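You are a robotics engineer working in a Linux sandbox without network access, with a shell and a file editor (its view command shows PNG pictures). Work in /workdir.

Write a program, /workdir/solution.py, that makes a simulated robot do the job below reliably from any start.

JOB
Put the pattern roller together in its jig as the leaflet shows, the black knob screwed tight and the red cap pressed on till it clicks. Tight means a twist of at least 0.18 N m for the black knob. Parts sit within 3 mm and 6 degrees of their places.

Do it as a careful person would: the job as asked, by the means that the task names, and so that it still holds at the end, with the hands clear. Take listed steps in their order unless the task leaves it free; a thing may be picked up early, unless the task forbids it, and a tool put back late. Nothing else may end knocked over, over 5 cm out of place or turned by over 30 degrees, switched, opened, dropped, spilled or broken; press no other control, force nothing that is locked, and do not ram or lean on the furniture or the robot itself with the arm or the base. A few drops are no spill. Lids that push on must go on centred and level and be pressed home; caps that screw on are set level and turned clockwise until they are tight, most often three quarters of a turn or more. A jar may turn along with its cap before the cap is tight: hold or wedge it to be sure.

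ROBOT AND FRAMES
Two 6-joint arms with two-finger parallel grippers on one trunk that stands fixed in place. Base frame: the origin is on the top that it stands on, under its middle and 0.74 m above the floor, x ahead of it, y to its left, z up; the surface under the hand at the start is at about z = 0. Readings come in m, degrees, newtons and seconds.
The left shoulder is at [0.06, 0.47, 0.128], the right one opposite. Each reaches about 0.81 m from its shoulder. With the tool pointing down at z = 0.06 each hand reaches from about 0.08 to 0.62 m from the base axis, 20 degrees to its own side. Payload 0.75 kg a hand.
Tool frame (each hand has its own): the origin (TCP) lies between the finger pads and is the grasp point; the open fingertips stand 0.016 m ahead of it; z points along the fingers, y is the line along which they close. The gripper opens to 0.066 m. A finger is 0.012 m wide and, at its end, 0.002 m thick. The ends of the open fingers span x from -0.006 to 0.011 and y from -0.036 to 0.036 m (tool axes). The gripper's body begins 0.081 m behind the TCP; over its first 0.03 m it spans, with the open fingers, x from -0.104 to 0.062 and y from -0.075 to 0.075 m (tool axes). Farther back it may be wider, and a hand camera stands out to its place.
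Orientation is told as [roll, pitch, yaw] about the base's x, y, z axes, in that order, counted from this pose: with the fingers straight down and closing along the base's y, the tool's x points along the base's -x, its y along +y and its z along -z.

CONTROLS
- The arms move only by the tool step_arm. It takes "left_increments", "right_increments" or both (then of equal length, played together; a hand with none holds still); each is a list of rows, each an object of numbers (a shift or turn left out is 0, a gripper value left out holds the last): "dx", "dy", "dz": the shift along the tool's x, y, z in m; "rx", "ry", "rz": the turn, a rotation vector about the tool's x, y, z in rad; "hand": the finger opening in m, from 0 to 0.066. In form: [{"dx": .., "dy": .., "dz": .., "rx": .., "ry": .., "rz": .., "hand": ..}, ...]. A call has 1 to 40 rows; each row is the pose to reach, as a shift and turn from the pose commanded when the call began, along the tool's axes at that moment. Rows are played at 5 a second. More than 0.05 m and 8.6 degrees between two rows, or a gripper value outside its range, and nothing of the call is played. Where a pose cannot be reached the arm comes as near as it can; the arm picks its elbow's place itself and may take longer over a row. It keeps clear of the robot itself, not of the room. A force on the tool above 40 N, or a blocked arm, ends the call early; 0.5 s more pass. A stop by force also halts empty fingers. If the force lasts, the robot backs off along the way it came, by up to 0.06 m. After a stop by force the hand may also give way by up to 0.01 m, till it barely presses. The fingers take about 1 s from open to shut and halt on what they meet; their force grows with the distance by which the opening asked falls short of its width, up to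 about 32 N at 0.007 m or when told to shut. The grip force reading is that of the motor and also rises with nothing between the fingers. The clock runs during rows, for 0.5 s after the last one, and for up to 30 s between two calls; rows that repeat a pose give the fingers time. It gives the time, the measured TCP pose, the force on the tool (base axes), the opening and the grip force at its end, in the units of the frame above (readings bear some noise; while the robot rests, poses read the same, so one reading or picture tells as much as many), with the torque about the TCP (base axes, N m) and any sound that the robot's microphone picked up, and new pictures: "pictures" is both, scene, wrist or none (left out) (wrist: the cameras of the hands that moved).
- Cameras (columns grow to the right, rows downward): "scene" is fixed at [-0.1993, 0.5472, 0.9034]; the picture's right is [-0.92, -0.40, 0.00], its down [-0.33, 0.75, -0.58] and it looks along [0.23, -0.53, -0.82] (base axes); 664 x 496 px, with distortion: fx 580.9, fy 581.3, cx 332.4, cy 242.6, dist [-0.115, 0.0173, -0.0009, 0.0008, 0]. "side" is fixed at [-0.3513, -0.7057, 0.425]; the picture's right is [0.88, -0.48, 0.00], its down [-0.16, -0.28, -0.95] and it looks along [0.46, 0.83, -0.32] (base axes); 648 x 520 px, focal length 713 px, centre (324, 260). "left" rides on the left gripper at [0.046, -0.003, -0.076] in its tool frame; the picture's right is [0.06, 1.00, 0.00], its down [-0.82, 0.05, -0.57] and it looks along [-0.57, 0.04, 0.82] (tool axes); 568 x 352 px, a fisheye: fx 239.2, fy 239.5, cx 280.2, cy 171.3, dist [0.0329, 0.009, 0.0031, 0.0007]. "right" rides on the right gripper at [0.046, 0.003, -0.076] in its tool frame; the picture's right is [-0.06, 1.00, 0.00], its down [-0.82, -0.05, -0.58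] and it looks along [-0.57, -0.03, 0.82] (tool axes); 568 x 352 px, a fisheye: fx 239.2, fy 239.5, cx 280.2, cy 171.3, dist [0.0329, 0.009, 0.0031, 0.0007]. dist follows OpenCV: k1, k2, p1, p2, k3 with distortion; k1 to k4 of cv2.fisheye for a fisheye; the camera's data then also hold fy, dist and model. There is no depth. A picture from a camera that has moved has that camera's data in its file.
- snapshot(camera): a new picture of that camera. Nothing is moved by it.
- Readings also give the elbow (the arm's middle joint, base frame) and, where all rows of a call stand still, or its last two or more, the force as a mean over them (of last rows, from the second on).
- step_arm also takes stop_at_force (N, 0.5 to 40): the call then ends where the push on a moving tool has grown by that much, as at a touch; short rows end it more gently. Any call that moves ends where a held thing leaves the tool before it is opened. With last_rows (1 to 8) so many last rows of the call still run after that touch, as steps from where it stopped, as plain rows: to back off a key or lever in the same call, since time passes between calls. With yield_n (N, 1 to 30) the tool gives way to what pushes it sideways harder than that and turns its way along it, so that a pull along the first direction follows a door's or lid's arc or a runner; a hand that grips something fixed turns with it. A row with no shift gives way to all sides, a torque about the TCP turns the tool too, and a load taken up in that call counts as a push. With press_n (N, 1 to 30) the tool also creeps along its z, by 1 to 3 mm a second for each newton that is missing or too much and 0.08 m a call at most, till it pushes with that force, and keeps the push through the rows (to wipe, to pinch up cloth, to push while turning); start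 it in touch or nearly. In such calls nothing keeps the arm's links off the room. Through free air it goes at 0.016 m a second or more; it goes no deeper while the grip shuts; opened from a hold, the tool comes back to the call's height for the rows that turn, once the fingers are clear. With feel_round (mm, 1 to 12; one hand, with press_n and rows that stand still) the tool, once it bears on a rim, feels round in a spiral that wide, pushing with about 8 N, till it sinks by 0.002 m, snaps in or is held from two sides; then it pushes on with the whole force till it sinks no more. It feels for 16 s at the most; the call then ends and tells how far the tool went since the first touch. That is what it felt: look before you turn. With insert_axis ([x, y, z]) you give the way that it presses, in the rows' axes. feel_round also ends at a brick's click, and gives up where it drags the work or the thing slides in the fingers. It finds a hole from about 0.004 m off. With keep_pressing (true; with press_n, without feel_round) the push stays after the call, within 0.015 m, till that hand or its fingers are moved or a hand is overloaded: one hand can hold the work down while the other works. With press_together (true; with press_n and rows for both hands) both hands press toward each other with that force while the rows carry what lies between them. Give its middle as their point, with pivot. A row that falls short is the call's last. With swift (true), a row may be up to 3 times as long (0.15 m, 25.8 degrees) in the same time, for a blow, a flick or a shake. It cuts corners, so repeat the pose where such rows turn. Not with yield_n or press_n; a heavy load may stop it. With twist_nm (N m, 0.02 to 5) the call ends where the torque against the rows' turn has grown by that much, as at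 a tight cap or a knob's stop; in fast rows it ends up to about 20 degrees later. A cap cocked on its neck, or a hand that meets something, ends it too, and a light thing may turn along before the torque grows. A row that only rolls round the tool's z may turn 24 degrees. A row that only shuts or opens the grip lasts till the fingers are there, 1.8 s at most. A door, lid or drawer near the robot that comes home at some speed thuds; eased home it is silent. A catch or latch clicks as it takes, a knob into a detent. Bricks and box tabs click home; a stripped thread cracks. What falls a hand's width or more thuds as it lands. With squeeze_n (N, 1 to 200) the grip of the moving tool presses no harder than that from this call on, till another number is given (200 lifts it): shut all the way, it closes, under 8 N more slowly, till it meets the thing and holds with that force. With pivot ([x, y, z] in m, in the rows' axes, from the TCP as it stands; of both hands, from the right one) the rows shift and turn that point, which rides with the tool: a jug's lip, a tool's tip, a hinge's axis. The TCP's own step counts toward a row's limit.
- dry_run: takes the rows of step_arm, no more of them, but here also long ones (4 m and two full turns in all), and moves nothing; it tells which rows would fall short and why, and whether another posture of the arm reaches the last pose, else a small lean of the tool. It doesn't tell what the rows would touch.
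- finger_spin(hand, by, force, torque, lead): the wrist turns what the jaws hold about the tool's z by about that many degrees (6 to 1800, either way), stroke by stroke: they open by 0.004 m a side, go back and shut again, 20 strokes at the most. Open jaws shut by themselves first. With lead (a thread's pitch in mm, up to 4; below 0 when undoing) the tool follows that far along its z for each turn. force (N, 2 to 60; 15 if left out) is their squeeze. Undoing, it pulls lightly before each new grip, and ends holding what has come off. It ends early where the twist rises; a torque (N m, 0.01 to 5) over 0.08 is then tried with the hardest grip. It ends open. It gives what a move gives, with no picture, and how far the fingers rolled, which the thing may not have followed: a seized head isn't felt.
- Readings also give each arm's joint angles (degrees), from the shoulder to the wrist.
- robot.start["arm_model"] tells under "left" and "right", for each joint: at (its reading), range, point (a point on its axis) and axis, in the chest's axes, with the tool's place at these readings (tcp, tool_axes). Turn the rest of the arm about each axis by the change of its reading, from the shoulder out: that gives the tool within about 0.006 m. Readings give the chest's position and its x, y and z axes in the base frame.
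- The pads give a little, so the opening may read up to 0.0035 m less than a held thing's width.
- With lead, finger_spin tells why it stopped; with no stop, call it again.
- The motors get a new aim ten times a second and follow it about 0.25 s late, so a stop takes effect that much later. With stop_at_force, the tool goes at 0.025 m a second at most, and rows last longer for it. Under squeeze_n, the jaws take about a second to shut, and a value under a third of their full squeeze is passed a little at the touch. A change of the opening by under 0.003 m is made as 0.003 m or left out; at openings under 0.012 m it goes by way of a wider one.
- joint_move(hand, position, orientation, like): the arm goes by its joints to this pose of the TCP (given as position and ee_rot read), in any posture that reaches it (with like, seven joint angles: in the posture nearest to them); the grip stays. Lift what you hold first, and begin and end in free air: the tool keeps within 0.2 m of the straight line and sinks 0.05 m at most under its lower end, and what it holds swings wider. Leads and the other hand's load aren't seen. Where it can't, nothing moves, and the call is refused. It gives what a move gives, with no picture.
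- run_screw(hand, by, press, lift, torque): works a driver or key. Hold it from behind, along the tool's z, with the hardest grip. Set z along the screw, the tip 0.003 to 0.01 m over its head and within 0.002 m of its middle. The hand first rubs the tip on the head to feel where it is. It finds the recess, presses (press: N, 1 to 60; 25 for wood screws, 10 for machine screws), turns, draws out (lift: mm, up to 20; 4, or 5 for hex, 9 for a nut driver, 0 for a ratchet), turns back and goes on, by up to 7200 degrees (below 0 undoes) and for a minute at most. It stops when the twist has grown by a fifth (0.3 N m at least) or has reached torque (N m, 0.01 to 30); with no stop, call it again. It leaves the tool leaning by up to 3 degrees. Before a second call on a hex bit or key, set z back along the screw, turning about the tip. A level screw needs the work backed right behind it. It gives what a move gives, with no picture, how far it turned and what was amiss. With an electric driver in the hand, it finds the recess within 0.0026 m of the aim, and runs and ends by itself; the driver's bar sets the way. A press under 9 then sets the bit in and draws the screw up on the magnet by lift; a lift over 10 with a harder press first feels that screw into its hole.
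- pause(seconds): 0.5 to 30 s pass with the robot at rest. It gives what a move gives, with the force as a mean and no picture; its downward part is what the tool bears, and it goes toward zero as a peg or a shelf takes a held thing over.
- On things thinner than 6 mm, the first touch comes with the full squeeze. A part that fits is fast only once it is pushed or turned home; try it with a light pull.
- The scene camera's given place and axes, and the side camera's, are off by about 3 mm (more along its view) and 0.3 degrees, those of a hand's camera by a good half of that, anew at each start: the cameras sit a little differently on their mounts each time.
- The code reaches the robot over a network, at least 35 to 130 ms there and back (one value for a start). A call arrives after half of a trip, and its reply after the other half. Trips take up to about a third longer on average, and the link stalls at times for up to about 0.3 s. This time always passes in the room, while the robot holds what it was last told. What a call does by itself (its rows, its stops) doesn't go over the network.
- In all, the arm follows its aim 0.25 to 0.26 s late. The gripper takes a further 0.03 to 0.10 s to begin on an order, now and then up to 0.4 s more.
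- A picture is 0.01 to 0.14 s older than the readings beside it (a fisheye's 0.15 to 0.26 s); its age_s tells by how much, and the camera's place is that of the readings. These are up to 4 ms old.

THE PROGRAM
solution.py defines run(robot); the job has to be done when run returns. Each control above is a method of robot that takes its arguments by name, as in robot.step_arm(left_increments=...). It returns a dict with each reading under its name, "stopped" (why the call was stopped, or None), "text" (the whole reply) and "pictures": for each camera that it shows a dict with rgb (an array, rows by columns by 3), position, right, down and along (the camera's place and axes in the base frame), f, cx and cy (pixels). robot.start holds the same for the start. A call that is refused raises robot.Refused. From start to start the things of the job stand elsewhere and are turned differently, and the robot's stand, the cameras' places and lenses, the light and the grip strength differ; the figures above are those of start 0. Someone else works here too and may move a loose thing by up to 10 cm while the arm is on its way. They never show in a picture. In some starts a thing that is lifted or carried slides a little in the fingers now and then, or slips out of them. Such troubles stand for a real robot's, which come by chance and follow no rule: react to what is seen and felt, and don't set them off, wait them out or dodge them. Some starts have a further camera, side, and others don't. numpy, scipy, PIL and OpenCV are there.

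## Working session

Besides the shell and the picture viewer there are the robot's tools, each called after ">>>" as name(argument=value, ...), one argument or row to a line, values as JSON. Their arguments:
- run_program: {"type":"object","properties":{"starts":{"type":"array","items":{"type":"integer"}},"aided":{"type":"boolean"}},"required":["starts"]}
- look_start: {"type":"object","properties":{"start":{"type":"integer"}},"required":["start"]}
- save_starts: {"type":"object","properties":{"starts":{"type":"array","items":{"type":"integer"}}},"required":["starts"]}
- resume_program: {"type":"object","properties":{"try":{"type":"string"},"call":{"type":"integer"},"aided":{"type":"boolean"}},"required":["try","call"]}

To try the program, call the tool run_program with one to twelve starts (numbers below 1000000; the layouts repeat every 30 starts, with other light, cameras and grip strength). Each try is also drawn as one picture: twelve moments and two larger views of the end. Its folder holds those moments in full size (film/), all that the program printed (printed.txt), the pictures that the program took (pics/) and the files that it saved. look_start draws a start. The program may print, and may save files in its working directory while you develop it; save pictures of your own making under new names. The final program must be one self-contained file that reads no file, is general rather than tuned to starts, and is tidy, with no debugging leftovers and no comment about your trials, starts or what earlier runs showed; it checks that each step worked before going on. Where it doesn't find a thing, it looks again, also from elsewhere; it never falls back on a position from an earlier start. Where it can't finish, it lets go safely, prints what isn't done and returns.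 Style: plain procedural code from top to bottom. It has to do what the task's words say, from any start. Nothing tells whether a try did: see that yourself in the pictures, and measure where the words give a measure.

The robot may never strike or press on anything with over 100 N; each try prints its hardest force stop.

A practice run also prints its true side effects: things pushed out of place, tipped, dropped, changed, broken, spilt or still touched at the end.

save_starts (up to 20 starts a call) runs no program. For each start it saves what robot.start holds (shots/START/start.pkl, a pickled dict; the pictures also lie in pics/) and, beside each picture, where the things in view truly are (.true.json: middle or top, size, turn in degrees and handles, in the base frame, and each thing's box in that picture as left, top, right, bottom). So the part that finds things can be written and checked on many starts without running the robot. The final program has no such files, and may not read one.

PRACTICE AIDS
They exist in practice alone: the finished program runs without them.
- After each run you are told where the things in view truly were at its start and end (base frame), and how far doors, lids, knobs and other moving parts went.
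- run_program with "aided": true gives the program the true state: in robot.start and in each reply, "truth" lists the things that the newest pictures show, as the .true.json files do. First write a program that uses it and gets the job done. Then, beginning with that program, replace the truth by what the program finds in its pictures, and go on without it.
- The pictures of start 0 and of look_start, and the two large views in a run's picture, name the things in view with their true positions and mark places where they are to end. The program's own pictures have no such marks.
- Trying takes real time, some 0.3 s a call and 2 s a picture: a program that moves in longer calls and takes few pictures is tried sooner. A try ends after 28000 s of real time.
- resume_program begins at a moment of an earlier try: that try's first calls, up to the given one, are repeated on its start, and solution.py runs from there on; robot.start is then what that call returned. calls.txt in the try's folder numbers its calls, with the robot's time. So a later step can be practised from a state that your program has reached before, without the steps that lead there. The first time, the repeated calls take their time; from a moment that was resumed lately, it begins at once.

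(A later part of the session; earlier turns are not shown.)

```bash
cd /workdir; cat src/50_motion.py src/60_plan.py
```

```text
# ---------------------------------------------------------------- moving
# Friction leaves each joint short of its command. Each arm keeps the command that it last gave and, for
# either way of each joint, the lead that the command needs; it learns these leads as it goes.

ROW_KEYS = ('dx', 'dy', 'dz', 'rx', 'ry', 'rz')
OPEN = 0.066


def call(arm, control, **options):
    try:
        reply = getattr(arm.robot, control)(**options)
    except arm.robot.Refused as refusal:
        raise Setback(str(refusal))
    if arm.side + '_position' in reply:
        take_reading(arm, reply)
    arm.heard += reply.get('heard') or ''
    return reply


def holds(arm):
    return arm.load is not None and arm.gap > arm.load.gap - 4 * MM


def rows_for(arm, commands):
    back = inv(forward(arm, arm.command)[0])
    return [dict(zip(ROW_KEYS, map(float, step_of(back @ forward(arm, joints)[0])))) for joints in commands]


def in_short_rows(arm, commands):
    rows, last = [], arm.command
    for command in commands:
        step = step_of(inv(forward(arm, last)[0]) @ forward(arm, command)[0])
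        count = int(max(norm(step[:3]) / 0.042, norm(step[3:]) / (7.5 * DEG))) + 1
        rows += list(np.linspace(last, command, count + 1)[1:])
        last = command
    return rows


def play(arm, commands, hand=None, picture=False, **options):
    """Sends joint commands as rows and keeps track of the command. Gives the last reply."""
    commands = in_short_rows(arm, commands)
    for first in range(0, len(commands), 40):
        batch = commands[first:first + 40]
        rows = rows_for(arm, batch)
        if hand is not None:
            rows = [dict(row, hand=float(hand)) for row in rows]
        wanted = 'wrist' if picture and first + 40 >= len(commands) else 'none'
        reply = call(arm, 'step_arm', pictures=wanted, **{arm.side + '_increments': rows}, **options)
        arm.command = batch[-1]
        if reply['stopped'] or 'out of reach' in reply['text']:
            arm.command = arm.joints + arm.leads.mean(0) * ('now the measured' not in reply['text'])
            arm.anchored = False
            raise Setback(reply['stopped'] or 'the arm fell short')
    if arm.load and not holds(arm):
        raise Setback('the part has left the fingers')
    return reply


def anchor(arm):
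    """Gives the arm a known command at the place where it is. Only in free air."""
    joints = arm.joints + arm.leads.mean(0)
    where = forward(arm, joints)[0]
    angles = Rotation.from_matrix(where[:3, :3] @ np.diag([-1.0, 1.0, -1.0])).as_euler('xyz', degrees=True)
    like = np.insert(np.degrees(joints), 2, 0)
    call(arm, 'joint_move', hand=arm.side, position=where[:3, 3].tolist(), orientation=angles.tolist(), like=like.tolist())
    arm.command, arm.anchored = joints, True


def joint_path(arm, targets, stride):
    """Joint readings along straight lines through true tool poses, easing in and out of each."""
    joints, path = arm.joints + arm.state[OFFSETS], []
    here = forward(arm, joints)[0]
    for target in inv(base_lean(arm, arm.state)) @ targets:
        way, swing = target[:3, 3] - here[:3, 3], step_of(inv(here) @ target)[3:]
        length = max(norm(way) / stride, norm(swing) / (5.5 * DEG))
        count = max(1, int(np.ceil(length * 1.3)) + (length > 0.4))
        for share in np.arange(1, count + 1) / count:
            share -= 0.3 * np.sin(2 * np.pi * share) / (2 * np.pi)
            joints = inverse(arm, pose(here[:3, 3] + share * way, here[:3, :3] @ turn(share * swing)), joints)
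            path.append(joints - arm.state[OFFSETS])
        here = target
    return path


def move(arm, *targets, stride=0.03, free=True, **options):
    """Moves the tool through true poses. free tells that nothing is touched, so the leads can be learnt."""
    start, reached, command, way, commands = arm.joints, arm.joints, arm.command, np.zeros(6), []
    for goal in joint_path(arm, targets, stride):
        going = np.abs(goal - reached) > 0.04 * DEG
        way = np.where(going, np.sign(goal - reached), way)
        reached = np.where(going, goal, reached)
        command = np.where(going, goal + np.where(way > 0, arm.leads[1], arm.leads[0]), command)
        commands.append(command)
    reply = play(arm, commands + [command] * (1 + bool(options.get('picture'))), **options)
    if free and arm.anchored and not arm.borne:
        far = min(1.0, norm(arm.joints - start) / (15 * DEG))
        for joint in np.flatnonzero(way):
            side = int(way[joint] > 0)
            change = np.clip(reached[joint] - arm.joints[joint], -0.8 * DEG, 0.8 * DEG) * (0.45 + 0.55 * far)
            arm.leads[side, joint] += change
            width = way[joint] * (arm.leads[side, joint] - arm.leads[1 - side, joint] - 0.5 * far * change)
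            arm.leads[1 - side, joint] = arm.leads[side, joint] - way[joint] * np.clip(width, 0.05 * DEG, 2.5 * DEG)
    return reply


def miss_of(arm, target, point=(0, 0, 0)):
    """How far a point of the tool is from where it would be at the target, and by what angle the tool is off."""
    here = tool_pose(arm)
    return carry(here, point) - carry(target, point), norm(step_of(inv(target) @ here)[3:])


def settle(arm, target, point, tolerance, height_weight=0.4):
    """Repeats a move till a point of the tool is where it should be, or the tool bears on something."""
    for attempt in range(8):
        offset, angle = miss_of(arm, target, point)
        if arm.borne or norm(offset * (1, 1, height_weight)) < tolerance * (1 + attempt / 8) and angle < 0.7 * DEG:
            return
        move(arm, target)


def touch_down(arm, target, point, lifts):
    """Goes down through heights over the target till a point of the tool stays behind. Gives the last height."""
    for lift in lifts:
        move(arm, shift(z=lift) @ target, stride=0.003, free=False)
        if miss_of(arm, shift(z=lift) @ target, point)[0][2] > abs(lifts[1] - lifts[0]) + 0.5 * MM:
            break
    return lift


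def joints_for(arm, targets):
    """Joint readings for true poses, one after the other, or None at a limit or where elbow or wrist would be straight."""
    joints, path = arm.joints + arm.state[OFFSETS], []
    wrist = carry(inv(arm.tool_at_zero), arm.points[4])
    for target in inv(base_lean(arm, arm.state)) @ targets:
        if norm(carry(target, wrist) - arm.points[1]) > 0.578:
            return None
        joints = unwound(arm, target, joints)
        path.append(joints - arm.state[OFFSETS])
        room = np.minimum(path[-1] - arm.limits[:, 0], arm.limits[:, 1] - path[-1])
        if norm(step_of(inv(target) @ forward(arm, joints)[0])) > 1e-4 or room.min() < 2 * DEG or joints[4] < 15 * DEG:
            return None
    return path


def in_reach(arm, targets):
    """Whether the arm can take these true poses without meeting the robot itself."""
    path = joints_for(arm, targets)
    if path is None:
        return False
    return 'short' not in call(arm, 'dry_run', **{arm.side + '_increments': rows_for(arm, path + arm.leads.mean(0))})['text']


def set_fingers(arm, gap, rows=5, **options):
    return play(arm, [arm.command] * rows, hand=gap, **options)


def roll(arm, angle, stride, hand=None, **options):
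    """Turns the last joint alone, clockwise as seen from above, after setting the fingers if that is asked."""
    count = int(abs(angle) / stride) + 1
    rows = [{'rz': float(angle * row / count)} for row in range(1, count + 1)]
    rows = ([] if hand is None else [{'hand': float(hand)}]) + rows
    reply = call(arm, 'step_arm', **{arm.side + '_increments': rows}, **options)
    arm.command = arm.joints if reply['stopped'] else arm.command + (0, 0, 0, 0, 0, angle)
    arm.anchored = arm.anchored and not reply['stopped']
    if reply['stopped'] and 'torque grew' not in reply['stopped']:
        raise Setback(reply['stopped'])
    return reply


def look(arm, reply=None):
    """The hand camera's view: from a reply that holds one, else from a new picture."""
    if reply is None or arm.side not in reply.get('pictures', {}):
        reply = call(arm, 'snapshot', camera=arm.side)
    return view_of(reply['pictures'][arm.side], mount_pose(arm), arm.gap)


def look_from(arm, *targets, **options):
    return look(arm, move(arm, *targets, picture=True, **options))


def hand_at(arm, position, pitch=0.0, swing=0.0):
    """A tool pose with the fingers down and the camera toward the arm's own side, leant and swung in degrees."""
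    return pose(position, tool_axes(0, pitch, swing - 90 * arm.sign))


def aloft(arm, target=None):
    """The pose straight above this one at which fingers and load pass over everything."""
    target = tool_pose(arm) if target is None else target
    lowest = min((target @ point)[2, 3] for point in [HOLD] + ([arm.load.pose] if arm.load else []))
    return shift(z=max(0.0, TRAVEL - lowest)) @ target


def route_between(arm, start, end):
    """Poses from over one place to over another, wide of the trunk. A wide turn of the wrist is made joint by joint."""
    route = [start]
    if min(start[0, 3], end[0, 3]) < 0.09:
        near, far = sorted((start, end), key=lambda tool: tool[0, 3])
        route.append(pose((far[0, 3], near[1, 3], start[2, 3]), start[:3, :3]))
    first, last = (unwound(arm, tool, arm.joints) for tool in (route[-1], end))
    count = int(np.abs(last - first)[3:].max() / (45 * DEG)) + 1
    for joints, position in zip(np.linspace(first, last, count + 1)[1:-1], np.linspace(route[-1], end, count + 1)[1:-1, :3, 3]):
        route.append(pose(position, forward(arm, joints)[0][:3, :3]))
    return route + [end]


def route_to(arm, target):
    """Poses that lead straight up and then over everything to a pose aloft."""
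    return route_between(arm, aloft(arm), target)


def rise(arm):
    """Takes the hand straight up into free air, where a lost command is set anew."""
    if aloft(arm)[2, 3] - tool_pose(arm)[2, 3] > 0.01:
        move(arm, aloft(arm), stride=0.015)
    if not arm.anchored:
        anchor(arm)


def park(arm):
    """Takes the hand up and back to its own side, out of the other's way."""
    spot = hand_at(arm, (0.2, 0.32 * arm.sign, 0.22))
    if norm(tool_pose(arm)[:3, 3] - spot[:3, 3]) > 0.02:
        rise(arm)
        move(arm, *route_to(arm, spot))


def ready_arm(robot, side):
    arm = make_arm(robot.start, side)
    arm.robot, arm.heard, arm.busy, arm.board_leeway = robot, '', False, 0.035
    arm.leads = (np.outer((-0.5, 0.5), (0.45, 0.8, 0.7, 0.15, 0.2, 0.3)) + (0, -0.4, -0.4, 0, 0, 0)) * DEG
    take_reading(arm, robot.start)
    arm.command, arm.anchored = arm.joints + arm.leads.mean(0), False
    learn_mount(arm, look(arm, robot.start))
    return arm


# ---------------------------------------------------------------- choosing how to hold a part

PITCHES = (0, -10, 10, -17, 17, -24, 24, -32)
ARM_BASE = joined(lathed([(50, 0), (50, 130)], spacing=0.02), lathed([(30, 130), (30, 190)], spacing=0.02))
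AHEAD = np.array([(FRONT + z / 2, y, z) for z in np.arange(0, 0.27, 0.015) for y in np.arange(-0.3, 0.37, 0.015)])


def hand_shape(gap):
    """Fingers, body, camera and wrist of the gripper, in the tool's frame."""
    def slab(x, y, z):
        return oblong((x[1] - x[0]) / 2, abs(y[1] - y[0]) / 2, z) + (np.mean(x) * MM, np.mean(y) * MM, 0)
    solids = [[slab((-40, 62), (-75, 75), z) for z in (-160, -81)], [slab((28, 70), (-23, 23), z) for z in (-100, -68)],
              [slab((x, 0), (-28, 28), z) for x, z in ((-105, -160), (-105, -93), (-60, -81))],
              [slab((-30, 30), (-35, 35), z) for z in (-240, -160)]]
    for side in (-1, 1):
        inner = gap / 2 / MM
        solids.append([slab(x, side * (inner + np.array(y)), z) for x, y, z in
                       (((-27, 26), (7, 30), -81), ((-22, 22), (5, 27), -44), ((-1.2, 8.7), (0, 1.8), 16.2))])
    return joined(*(solid(loops, spacing=1.0) for loops in solids))


def clearance(hand, tool, points):
    local = carry(inv(tool), points)
    return min((local @ planes[:, :3].T - planes[:, 3]).max(1).min() for planes in hand.planes)


def obstacles(arm, target):
    """Points on the room's end, the arm's own base, the jig, the parts in place and the loose parts other than this one."""
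    jig = jig_pose(arm)
    things = [(ARM_BASE, shift(*arm.points[0, :2])), (KINDS['jig'].shape, jig)]
    things += [(part.sort.shape, jig @ part.pose) for part in arm.placed]
    things += [(thing.sort.shape, thing.pose) for thing in arm.around
               if norm(thing.pose[:2, 3] - target[:2, 3]) > thing.sort.width / 2]
    return np.vstack([AHEAD] + [carry(where, shape.edges[:, :3]) for shape, where in things])


def grasp_depth(step, sort, stand):
    """How high above its foot the fingertips take a part. Under it they have room only where it lies on battens."""
    if sort.standing is not None:
        return sort.height / 2 - 4 * MM
    return step.depth if abs(stand[2, 3] - BATTENS) < 3.5 * MM and sort is step.sort else max(step.depth, 2 * MM)


def grasp_pose(arm, step, stand, pitch, swing):
    """The tool pose that has the lower corner of the fingertips at their depth on a part, and leans as the part does."""
    depth = grasp_depth(step, arm.part_sort, stand)
    point = (0, 0, HOLD[2, 3]) if step.name == 'knob' else HOLD[:3, 3]  # the knob has to lie on the wrist's axis
    tool = hand_at(arm, (0, 0, 0), pitch, swing)
    tool[:3, 3] = stand[:3, 3] + (0, 0, depth + 4 * MM * abs(np.sin(pitch * DEG))) - carry(tool, point)
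    return stand @ inv(upright(stand)) @ tool


def swing_of(arm, tool):
    return wrap(np.arctan2(-tool[0, 1], tool[1, 1]) + arm.sign * np.pi / 2) / DEG


def facing_base(arm, stand):
    """A part's distance from the arm's own base, the way from it to that base, and the swing that suits it."""
    inward = arm.points[0, :2] - stand[:2, 3]
    swing = wrap(np.arctan2(inward[1], inward[0]) - arm.sign * np.pi / 2) / DEG
    return norm(inward), inward / norm(inward), 0.6 * swing + 4 * arm.sign


def plan_seating(arm, step, grasp, stand, roomy):
    """The turn about its pin with which a part, gripped this way, can be taken down to its seat; or None."""
    def tool(yaw, z):
        return jig_pose(arm) @ shift(0, step.y, z, yaw) @ inv(stand) @ grasp
    period = step.sort.period
    yaws = np.arange(0, 359 * DEG, period) if period else (np.arange(-60, 61, 15) - swing_of(arm, tool(0, 0))) * DEG
    for yaw in sorted(yaws, key=lambda yaw: abs(swing_of(arm, tool(yaw, 0)) - arm.sign))[:9 if not period else 2]:
        poses = [tool(yaw, TRAVEL), tool(yaw, step.seat)]
        if joints_for(arm, poses) and roomy(poses[1]):
            return SimpleNamespace(yaw=yaw, route=route_between(arm, aloft(arm, grasp), poses[0]) + poses[1:])
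    return None


def plan_righting(arm, step, grasp, stand, roomy):
    """A pose on a bare spot for a lying part that is gripped this way, or None.

    If the fingers lean well along it, a quarter turn stands it up. Else it is laid down where they can lean."""
    slant = (inv(stand) @ grasp)[1, 2]
    if abs(slant) > np.sin(28 * DEG):
        standing = shift(yaw=np.pi * (slant < 0)) @ arm.part_sort.standing
        spots = [stand[:3, 3]] * int(stand[2, 3] < BOARD / 2) + list(arm.bare)
        goals = [shift(*spot, yaw) @ inv(standing) for spot in spots for yaw in np.arange(0, 360, 20) * DEG]
    else:
        yaw = step.setbacks % 3 * -10 * DEG * arm.sign
        goals = [shift(*spot, yaw + half) for spot in arm.bare[:5] for half in (0, np.pi)]
    for goal in goals:
        down = goal @ inv(stand) @ grasp
        poses = [aloft(arm, down), shift(z=-8 * MM) @ down]
        if roomy(poses[1]) and joints_for(arm, poses):
            return SimpleNamespace(yaw=0.0, route=route_between(arm, aloft(arm, grasp), poses[0]) + poses[1:], goal=goal)
    return None


def side_step(arm, hand, tool, inward, points):
    """A shift round the arm's base that has room at this pose. A look from there shows how far off a part is."""
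    across = np.array([inward[1], -inward[0]]) * np.sign(inward[1])
    for aside in (shift(*side * across - 0.008 * inward) for side in (0.03, -0.03)):
        if clearance(hand, aside @ tool, points) > 8 * MM and joints_for(arm, [aside @ tool]):
            return aside
    return shift()


def grasp_ways(arm, step, stand, near):
    """Pairs of pitch and swing at which a part may be gripped, the plainest first."""
    sort, inward_swing = arm.part_sort, facing_base(arm, stand)[2]
    square = wrap(yaw_of(stand), sort.flats or sort.period) / DEG if sort.period else inward_swing * (near > 0)
    swings = square + np.arange(-180, 181, sort.flats / DEG or 15)
    pitches, best = PITCHES[:1] if step.name == 'knob' else PITCHES, 24 * near
    if sort.standing is not None:
        pitches, best = (35, 40, 30, 0, 17, -17), 35
    return sorted(product(pitches, swings[np.abs(swings) < 110]), key=lambda way: abs(way[0] - best) + 0.1 * abs(way[1])
                  + 0.3 * abs(way[1] - square) + near * abs(way[1] - inward_swing))


def plan_grasp(arm, step, stand):
    """Pitch, swing and opening for taking a part from where it is, and the way on from there; or None."""
    sort, points = arm.part_sort, obstacles(arm, stand)
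    plan_onward = plan_seating if sort.standing is None else plan_righting
    distance, inward, _ = facing_base(arm, stand)
    near = np.clip((0.16 - distance) / 0.035, 0, 1)
    margin, trials = shift(*inward * (4 + step.setbacks) * MM), 0
    for spare, room in ((12 * MM, 3 * MM), (7 * MM, 0.5 * MM), (5 * MM, -2 * MM)):
        gap = min(OPEN, sort.width + spare)
        hand = hand_shape(gap)
        for pitch, swing in grasp_ways(arm, step, stand, near):
            grasp = grasp_pose(arm, step, stand, pitch, swing)
            if trials > 11 or clearance(hand, grasp, points) < room or not joints_for(arm, [aloft(arm, grasp), grasp]):
                continue
            onward = plan_onward(arm, step, grasp, stand, lambda tool: clearance(hand, tool, points) > min(room, 2 * MM))
            if onward:
                trials += 1
                above = shift(z=sort.height - grasp_depth(step, sort, stand) + 0.045) @ grasp
                aside = side_step(arm, hand, above, inward, points)
                descent = [aside @ above] + [shift(z=z) @ grasp for z in np.linspace(0.08, -0.002, 9 if near else 2)]
                if in_reach(arm, [*route_to(arm, aloft(arm, grasp)), *(margin @ tool for tool in descent), *onward.route]):
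                    return SimpleNamespace(pitch=pitch, swing=swing, gap=gap, stand=stand, aside=aside, onward=onward)
    return None
```

```bash
cd /workdir; cat src/70_find.py src/80_work.py src/85_fasten.py src/90_run.py
```

```text
# ---------------------------------------------------------------- finding the jig and the parts

def find_jig(arm):
    """Finds the jig, then views it from several sides, which tells where the hand truly is."""
    for x, y in ((0.14, 0.11), (0.18, 0.2), (0.2, 0.05), (0.12, 0.25)):
        view = look_from(arm, *route_to(arm, aloft(arm, hand_at(arm, (x, y * arm.sign + 0.03, 0.23), 5))))
        if not discover_jig(arm, view, np.array([x, (y - 0.11) * arm.sign, TABLE]), 0.2):
            continue
        middle, seen = jig_pose(arm)[:3, 3], 0
        for dx, dy, z, pitch, swing in ((0.02, 0.05, 0.19, 15, 30), (0, 0.05, 0.2, -12, -30), (0, 0.04, 0.165, 0, 0)):
            spot = aloft(arm, hand_at(arm, middle + (dx, dy * arm.sign, z), pitch, swing))
            seen += bool(joints_for(arm, [spot])) and track_jig(arm, look_from(arm, spot))
        if seen >= 2:
            return
    raise Setback('the jig is not to be found')


def same_sight(eye, one, other):
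    """Whether two findings lie on one line of sight, so that only one of them can be true."""
    rays = [carry(thing.pose, (0, 0, thing.sort.height)) - eye for thing in (one, other)]
    angle = norm(rays[0] / norm(rays[0]) - rays[1] / norm(rays[1]))
    return angle < max(thing.sort.width / 2.5 / norm(ray) for thing, ray in zip((one, other), rays))


def over_jig(arm, where):
    return all(np.abs((inv(jig_pose(arm)) @ where)[:2, 3]) < KINDS['jig'].face[0][0, :2])


def survey(arm, step, spot, pitch, thorough):
    """Looks at the table round a spot and notes the loose parts there; if thorough, the step's part in any pose."""
    view = look_from(arm, *route_to(arm, hand_at(arm, (*spot, 0.18), pitch)), hand=OPEN)
    sought = [(KINDS[name], BATTENS if name == 'side plate' else BOARD) for name in {step.name for step in arm.to_do}]
    if thorough:
        sought += product(filter(None, (step.sort, step.sort.fallen)), (TABLE, BOARD, JIG_TOP))
    things = [thing for sort, support in sought for thing in locate(arm, view, sort, (*spot, support), 0.15)
              if thing.merit > 0.5 and thing.pose[0, 3] < FRONT and over_jig(arm, thing.pose) == (support == JIG_TOP)]
    arm.around = []
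    for thing in sorted(things, key=lambda thing: 0.1 * (thing.sort is step.sort.fallen) - thing.merit):
        if not any(same_sight(camera_pose(arm)[:3, 3], thing, other) for other in arm.around):
            arm.around.append(thing)
    arm.bare = bare_spots(view, camera_pose(arm), np.arange(-0.02, FRONT - 0.01, 0.002), np.arange(0.07, 0.36, 0.002) * arm.sign)


def sightings(arms, step):
    """Looks for a loose part, where it was last left or else on its own side, then elsewhere. Yields arm and thing."""
    home = arms[step.side]
    spots = [(home, (0.11, 0.26 if home.sign > 0 else -0.18), 16)]
    if step.left_at is not None:
        x, y = step.left_at[:2, 3]
        seeker = arms['left' if y > 0 else 'right']
        spots.insert(0, (seeker, (np.clip(x, 0, 0.24), np.clip(abs(y) - 0.03, 0.15, 0.28) * seeker.sign), 12))
    for seeker in (home, home.other):
        spots += [(seeker, (x, y * seeker.sign), pitch) for x, y, pitch in
                  ((0.1, 0.24, 10), (0, 0.19, 8), (0, 0.28, 12), (0.2, 0.27, 10), (0.13, 0.06, 0), (0.21, 0.1, 0))]
    for merit in (0.7, 0.5):
        for number, (seeker, spot, pitch) in enumerate(spots):
            take_over(seeker)
            survey(seeker, step, spot, pitch, thorough=number or step.setbacks or step.left_at is not None)
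            things = [thing for thing in seeker.around if thing.sort is step.sort or thing.sort is step.sort.fallen
                      if thing.merit > merit and sum(norm(thing.pose[:2, 3] - place) < 8 * MM for place in step.misses) < 2]
            if things:
                yield seeker, max(things[:1 + (step.name == 'collar')], key=lambda thing: facing_base(seeker, thing.pose)[0])


def take_over(arm):
    """Gives this arm the room over the jig."""
    park(arm.other)
    arm.busy, arm.other.busy = True, False
    rise(arm)
    if arm.jig is None:
        find_jig(arm)


# ---------------------------------------------------------------- taking a part and putting it on its pin

def view_part(arm, step, route, gap):
    """Moves on toward the part and looks at it again."""
    if not track_part(arm, look_from(arm, *route, hand=gap)):
        step.misses.append(part_pose(arm)[:2, 3])
        raise Setback('it is not where it was seen')


def draw_out(arm, step):
    """Sets the shut fingers on a flat part that stands too near the arm's own base, and draws it out into the open.

    Where they cannot reach its top, they draw the board that it stands on a little way instead."""
    def on_top(back, lift, pitch=24):
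        stand = part_pose(arm)
        _, inward, swing = facing_base(arm, stand)
        tool = hand_at(arm, (0, 0, 0), pitch, swing)
        tool[:3, 3] = stand[:3, 3] + (*-back * inward, step.sort.height + lift) - carry(tool, CORNER)
        return tool

    radius, margin = step.sort.width / 2, (2.5 + step.setbacks) * MM
    before, gap = radius + 14 * MM, min(OPEN, 2 * radius + 16 * MM)
    view_part(arm, step, [aloft(arm), aloft(arm, on_top(before, 0)), on_top(before, 0.04)], gap)
    view_part(arm, step, [on_top(before, 0.009)], gap)
    rest_part(arm, [TABLE, BOARD])
    level, length = 0.0, max(0.02, 0.15 - facing_base(arm, part_pose(arm))[0])
    for pitch, back in ((28, 0.35 * radius), (32, 0.6 * radius)):
        if in_reach(arm, [on_top(back - margin, lift, pitch) for lift in (5 * MM, -3 * MM)]):
            break
    else:
        pitch, back, level, length = 28, before, -step.sort.height, min(0.022, arm.board_leeway)
        arm.board_leeway -= length
    ready = on_top(back, level + 4 * MM, pitch)
    move(arm, on_top(before - 2 * MM, 6 * MM, pitch), ready, stride=0.005, hand=0)
    settle(arm, ready, CORNER, 1.2 * MM)
    lift = touch_down(arm, on_top(back, 0, pitch), CORNER, level + np.arange(1, -6, -1) * MM)
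    move(arm, on_top(back + length, lift, pitch), stride=0.005, free=False)
    move(arm, on_top(back + length, 0.015), stride=0.008, free=False)
    rise(arm)


def pick(arm, step, plan):
    """Closes in on a part, looking again on the way, grips it and lifts it clear of what it stood on."""
    sort = arm.part_sort
    over = sort.height - grasp_depth(step, sort, plan.stand)

    def grasp(lift=0.0):
        stand = part_pose(arm)
        turned = wrap(yaw_of(stand) - yaw_of(plan.stand)) / DEG if sort.period else 0.0
        return shift(z=lift) @ grasp_pose(arm, step, stand, plan.pitch, plan.swing + turned)

    first = plan.aside @ grasp(over + 0.045)
    view_part(arm, step, route_to(arm, aloft(arm, first)) + [first], plan.gap)
    view_part(arm, step, [grasp(over + 0.035), grasp(over + 0.014)], plan.gap)
    rest_part(arm, [TABLE, BOARD, JIG_TOP] + [BATTENS] * (step.name == 'side plate'))
    move(arm, grasp(over + 0.004), stride=0.01)
    settle(arm, grasp(over + 0.004), HOLD[:3, 3], 1.2 * MM)
    move(arm, grasp(2.5 * MM), stride=0.01)
    for _ in range(3):
        if arm.borne:
            arm.state[PART.start + 2] += miss_of(arm, grasp(), HOLD[:3, 3])[0][2] + 2 * MM
        move(arm, grasp(), stride=0.01)
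        settle(arm, grasp(), HOLD[:3, 3], 0.9 * MM, 1.0)
        if not arm.borne:
            break
    set_fingers(arm, 0, 7)
    if not -4.5 * MM < arm.gap - sort.width < 2 * MM:
        raise Setback('the fingers did not close on it')
    step.left_at = part_pose(arm)
    held = inv(tool_pose(arm)) @ step.left_at
    held[1, 3] = 0
    arm.load = SimpleNamespace(sort=sort, pose=held, gap=arm.gap, opening=plan.gap, yaw=plan.onward.yaw, origin=part_pose(arm),
                               setbacks=0, doubt=spread(0.6, 0.6, 0.5, 0.7, 0.7, 1.5 if sort.period else 0.01))
    if not see_load(arm, look_from(arm, shift(z=0.035) @ tool_pose(arm), stride=0.012)):
        raise Setback('it does not show between the fingers')


def aim(arm, step, z, offset=(0, 0, 0)):
    """The tool pose that holds the load upright over its pin, with its foot at this height."""
    where = shift(offset[0], step.y + offset[1], z, arm.load.yaw + offset[2])
    return jig_pose(arm) @ where @ inv(arm.load.pose)


def foot_height(arm):
    return (inv(jig_pose(arm)) @ tool_pose(arm) @ arm.load.pose)[2, 3]


def lower(arm, step, goal, stride, offset=(0, 0, 0)):
    """Lowers the load till its foot is at the goal or something bears it. Tells whether it got there."""
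    height = asked = foot_height(arm)
    while height > goal + 0.6 * MM:
        drop = min(stride, height - goal + 1.5 * MM)
        asked -= drop
        move(arm, aim(arm, step, asked, offset), stride=0.005, free=False)
        before, height = height, foot_height(arm)
        if before - height < 0.3 * drop and height - asked > 5 * MM:
            break
    return height < goal + 2 * MM


def sight(arm, view, pushes=(0.2, 6)):
    """Measures the load and the jig in one view."""
    if not see_load(arm, view):
        raise Setback('it does not show between the fingers')
    return track_jig(arm, view, pushes)


def bring(arm, step):
    """Carries the load over its pin, keeping away from the trunk. Where it hides the jig, looks from beside it."""
    for x, y in ((0, 0), (0.05, 0.02), (0, 0.06)):
        spot = shift(x, y * arm.sign) @ aim(arm, step, TRAVEL)
        if joints_for(arm, [spot]) and sight(arm, look_from(arm, *route_to(arm, spot)), (1.5, 6)):
            break
    else:
        find_jig(arm)
    if x or y:
        sight(arm, look_from(arm, aim(arm, step, TRAVEL)))


def enter(arm, step):
    """Gets the load's hole over the tip of its pin. Where it bears on the tip, it is lifted and tried anew."""
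    twist = 3 * DEG * (step.sort.period == 90 * DEG)
    stack = wrap(yaw_of(arm.placed[-1].pose), np.pi / 2) if step.name.endswith('ring') else 0.0
    for x, y, yaw in ((0, 0, 0), (0, 0, 0), (0, 1, 1), (0, -1, -1), (1, 0, 2), (-1, 0, -2), (0, 2, 0), (0, -2, 0)):
        offset = (x * MM, y * MM, stack + yaw * twist)
        sight(arm, look_from(arm, aim(arm, step, step.entry + 9 * MM, offset), stride=0.012), (0.5, 6))
        start = aim(arm, step, step.entry + 2.5 * MM, offset)
        move(arm, start, stride=0.005)
        settle(arm, start, arm.load.pose[:3, 3], 0.55 * MM)
        lower(arm, step, step.entry - 7 * MM, 3 * MM, offset)
        if foot_height(arm) < step.entry - (-0.5 if step.name == 'knob' else 5) * MM:
            return
        move(arm, aim(arm, step, step.entry + 4 * MM, offset), stride=0.005, free=False)
    raise Setback('it does not go on its pin')


def push_down(arm, step):
    """Slides the load down its pin to its seat, or as far as it goes."""
    for offset in ((0, 0, 0), (0.7 * MM, 0, 0), (-0.7 * MM, 0, 0)):
        if lower(arm, step, step.seat, 8 * MM, offset):
            return
        sight(arm, look_from(arm, aim(arm, step, foot_height(arm) - 1 * MM), free=False))
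        if foot_height(arm) < step.seat + 3.5 * MM:
            return


def let_go(arm):
    """Opens the fingers a little and rises straight up."""
    opening, arm.load = arm.load.opening, None
    set_fingers(arm, opening, 4)
    return look_from(arm, shift(z=0.012) @ aloft(arm), stride=0.015)


def put_on(arm, step):
    """Takes the load to its pin and down to its seat. Gives the view from above when it has been let go."""
    bring(arm, step)
    enter(arm, step)
    if step.name == 'knob':
        roll(arm, 90 * DEG, 10 * DEG, twist_nm=0.15)
    else:
        push_down(arm, step)
    return let_go(arm)


def put_back(arm):
    """Takes the load back to where it stood, and lets go of it there."""
    tool = arm.load.origin @ inv(arm.load.pose)
    move(arm, *route_to(arm, aloft(arm, tool)), shift(z=0.02) @ tool)
    settle(arm, shift(z=0.02) @ tool, arm.load.pose[:3, 3], 0.8 * MM)
    touch_down(arm, tool, arm.load.pose[:3, 3], np.arange(8, -11, -2) * MM)
    let_go(arm)


def set_right(arm, step, plan):
    """Takes a part that lies on its side and sets it on a bare spot, upright if that can be done at once."""
    pick(arm, step, plan)
    arm.load.origin = step.left_at = plan.onward.goal
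    put_back(arm)


def see_placed(arm, step, view):
    """The part's pose in the jig's frame if the view shows it on its seat, else None."""
    track_jig(arm, view, (1.5, 6), [(step.sort.shape, inv(camera_pose(arm)) @ jig_pose(arm) @ shift(0, step.y, step.seat))])
    seen = inv(camera_pose(arm)) @ jig_pose(arm)
    doubt = spread(0.5, 0.5, 2.5, 0.7, 0.7, 4 if step.sort.period == 90 * DEG else 0.3)
    result = fit(view, step.sort.shape, seen @ shift(0, step.y, step.seat), doubt, screens_of(arm))
    where = inv(seen) @ result.pose
    leeway = 2.5 * MM + 2 * np.sqrt(range_doubt(step.sort, result.pose)[2, 2])
    return where if merit_of(view, step.sort, result) > 0.45 and abs(where[2, 3] - step.seat) < leeway else None


def over_pin(arm, step, height, pitch, point=HOLD[:3, 3]):
    """The tool pose that has a point of the tool at this height over the step's pin."""
    tool = hand_at(arm, (0, 0, 0), pitch)
    tool[:3, 3] = carry(jig_pose(arm), (0, step.y, height)) - carry(tool, point)
    return tool


def pitch_for_pin(arm, step):
    for pitch in PITCHES:
        if joints_for(arm, [over_pin(arm, step, height, pitch) for height in (TRAVEL + 0.02, step.seat)]):
            return pitch
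    raise Setback('its pin is out of reach')


def check_placed(arm, step, view=None):
    """The part's pose in the jig's frame if it is on its seat, else None. Looks from more than one side."""
    where = see_placed(arm, step, view) if view else None
    for x, y in ((0, 0), (0.03, 0.02), (-0.01, 0.04)):
        if where is None:
            spot = shift(x, y * arm.sign) @ over_pin(arm, step, TRAVEL + 0.015, pitch_for_pin(arm, step))
            where = see_placed(arm, step, look_from(arm, *route_to(arm, spot), hand=OPEN))
    return where
# ---------------------------------------------------------------- fastening the cap and the knob

def straddle(arm, step, height, pitch, point):
    """Lowers the open fingers round the part that sits on its pin."""
    opening = step.sort.width + 12 * MM
    above, down = (over_pin(arm, step, z, pitch, point) for z in (TRAVEL + 0.005, height))
    move(arm, *route_to(arm, above), hand=opening)
    move(arm, shift(z=3 * MM) @ down, down, stride=0.01)
    settle(arm, down, point, 0.7 * MM, 1.0)
    return opening


def take_hold(arm, step):
    set_fingers(arm, 0, 1)
    if not -4.5 * MM < arm.gap - step.sort.width < 2.5 * MM:
        raise Setback('the fingers did not close on it')


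def press_cap(arm, step):
    """Grips the cap on the axle and bears down on it, harder and harder, till it clicks."""
    pitch, height = pitch_for_pin(arm, step), step.seat + 6.5 * MM
    opening = straddle(arm, step, height, pitch, HOLD[:3, 3])
    take_hold(arm, step)
    for beyond in np.arange(4, 26, 3) * MM:
        clicked = any(sound in arm.heard for sound in ('snap', 'click'))
        move(arm, over_pin(arm, step, height - beyond, pitch), stride=0.002, free=False)
        if clicked:
            break
    move(arm, over_pin(arm, step, height, pitch), stride=0.005, free=False)
    set_fingers(arm, opening, 4)
    rise(arm)
    if not any(sound in arm.heard for sound in ('snap', 'click')):
        raise Setback('it did not click')


def tighten_knob(arm, step):
    """Turns the knob clockwise stroke by stroke, and at last in small steps, till the twist has twice shown it tight."""
    opening, torque = straddle(arm, step, step.seat + 2.5 * MM, 0, (0, 0, HOLD[2, 3])), arm.side + '_torque'
    first = arm.joints[5] - 20 * DEG
    last = min(first + 160 * DEG, arm.limits[5, 1] - 15 * DEG)
    idle, firm = [max(0.05, roll(arm, 20 * DEG, 10 * DEG)[torque][2])], 0
    for _ in range(24):
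        roll(arm, first - arm.joints[5], 23 * DEG, hand=opening)
        take_hold(arm, step)
        reply = roll(arm, last - arm.joints[5], 12 * DEG, twist_nm=0.15)
        if not reply['stopped'] and reply[torque][2] < np.median(idle) + 0.1:
            idle.append(reply[torque][2])
            continue
        while firm < 2 and arm.joints[5] < last + 8 * DEG:
            firm += roll(arm, 4 * DEG, 2 * DEG)[torque][2] >= np.median(idle) + TIGHT
        if firm == 2:
            break
    roll(arm, -1 * DEG, 1 * DEG)
    set_fingers(arm, opening, 4)
    rise(arm)
    move(arm, over_pin(arm, step, TRAVEL + 0.015, 0))
    if firm < 2:
        raise Setback('it does not get tight')


# ---------------------------------------------------------------- the job

def fetch(arms, step):
    """Finds the step's part and takes it up. Gives the arm that holds it."""
    for _ in range(4):
        for arm, thing in sightings(arms, step):
            follow_part(arm, thing)
            distance = facing_base(arm, thing.pose)[0]
            plan = plan_grasp(arm, step, thing.pose) if distance > 0.12 else None
            if plan and thing.sort.standing is None:
                pick(arm, step, plan)
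                return arm
            if plan:
                set_right(arm, step, plan)
                break
            if distance < 0.145 and step.sort.height < step.sort.width:
                draw_out(arm, step)
                break
        else:
            raise Setback('it is nowhere to be had')
    raise Setback('it cannot be brought within reach')


def recover(arm):
    """Gets a hand into free air after a setback: with its load the first time, else empty."""
    if not holds(arm):
        arm.load = None
        set_fingers(arm, min(OPEN, arm.gap + 10 * MM), 4)
    rise(arm)
    if arm.load:
        arm.load.setbacks += 1
        if arm.load.setbacks > 1 or arm.load.sort.standing is not None:
            put_back(arm)


def seat(arms, step):
    """One try at getting the step's part on its seat. Gives the arm that saw it there, and the part's pose."""
    arm = next((arm for arm in arms.values() if arm.load), None)
    if arm is None and step.carrier:
        take_over(step.carrier)
        where = check_placed(step.carrier, step)
        if where is not None:
            return step.carrier, where
        step.carrier = None
    arm = step.carrier = arm or fetch(arms, step)
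    arm.heard = ''
    where = check_placed(arm, step, put_on(arm, step))
    if where is None:
        raise Setback('it does not show on its seat')
    return arm, where


def do_step(arms, step):
    """Tries a step of the leaflet till it has worked. Tells whether it did."""
    for step.setbacks in range(10):
        try:
            for arm in arms.values():
                if step.setbacks and arm.busy:
                    recover(arm)
            arm, where = seat(arms, step)
            if step.name == 'red cap':
                press_cap(arm, step)
            if step.name == 'knob':
                tighten_knob(arm, step)
            arm.placed.append(SimpleNamespace(sort=step.sort, pose=shift(0, step.y, step.seat, yaw_of(where))))
            return True
        except TROUBLE as setback:
            print(f'{step.name}: {setback}')
    return False


def clear_hands(arms):
    """Sets down whatever is still held, and takes both hands away from the work."""
    for arm in sorted(arms.values(), key=lambda arm: not arm.busy):
        for _ in range(3):
            try:
                if arm.busy:
                    recover(arm)
                if arm.load:
                    put_back(arm)
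                park(arm)
                break
            except TROUBLE as setback:
                print(f'{arm.side} hand: {setback}')


def run(robot):
    arms = {side: ready_arm(robot, side) for side in ('left', 'right')}
    to_do = [SimpleNamespace(name=name, sort=KINDS[name], side=side, y=y * MM, entry=entry * MM, seat=seat * MM,
                             depth=depth * MM, misses=[], setbacks=0, carrier=None, left_at=None)
             for name, side, y, entry, seat, depth in LEAFLET]
    placed = []
    for arm, other in zip(arms.values(), reversed(arms.values())):
        arm.other, arm.placed, arm.to_do = other, placed, to_do
    while to_do and do_step(arms, to_do[0]):
        to_do.pop(0)
    clear_hands(arms)
    print('Not done: ' + ', '.join(step.name for step in to_do) if to_do else 'The roller is put together.')
```

```bash
cd /workdir; cp -r src dev/src_032; cat dev/main.py dev/build.sh; sh dev/build.sh dev/main.py; wc -l solution.py; python -c "import ast;ast.parse(open('solution.py').read())"
```

```text
# dev main: the real run with logging, checkpoints and resuming
STATE = None
_run, _do_step, _print = run, do_step, print
def print(*a, **k):
    if 'file' in k: return _print(*a, **k)
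    note('PRINT', *a); _print(NCALL[0], *a)
def do_step(arms, step):
    note('STEP', step.name); ok = _do_step(arms, step)
    if ok: checkpoint(arms, arms['left'].to_do[1:])
    return ok
_wrap('roll', lambda r, arm, a, *x, **k: a > 0 and note('roll %.0f' % (a / DEG), bool(r['stopped']), r[arm.side + '_torque'][2], arm.gap, tool_pose(arm)[:3, 3] * 1000))
def run(robot):
    robot = Spy(robot)
    try:
        if not STATE: return _run(robot)
        arms, to_do = restore(robot, STATE)
        while to_do and do_step(arms, to_do[0]): to_do.pop(0)
        clear_hands(arms); print('left', [s.name for s in to_do])
    finally:
        dump()
#!/bin/sh
# build.sh testfile -> solution.py
cd /workdir; cat src/[0-9]*.py dev/hook.py "$1" > solution.py; python -c "import ast;ast.parse(open('solution.py').read())"
1651 solution.py
```

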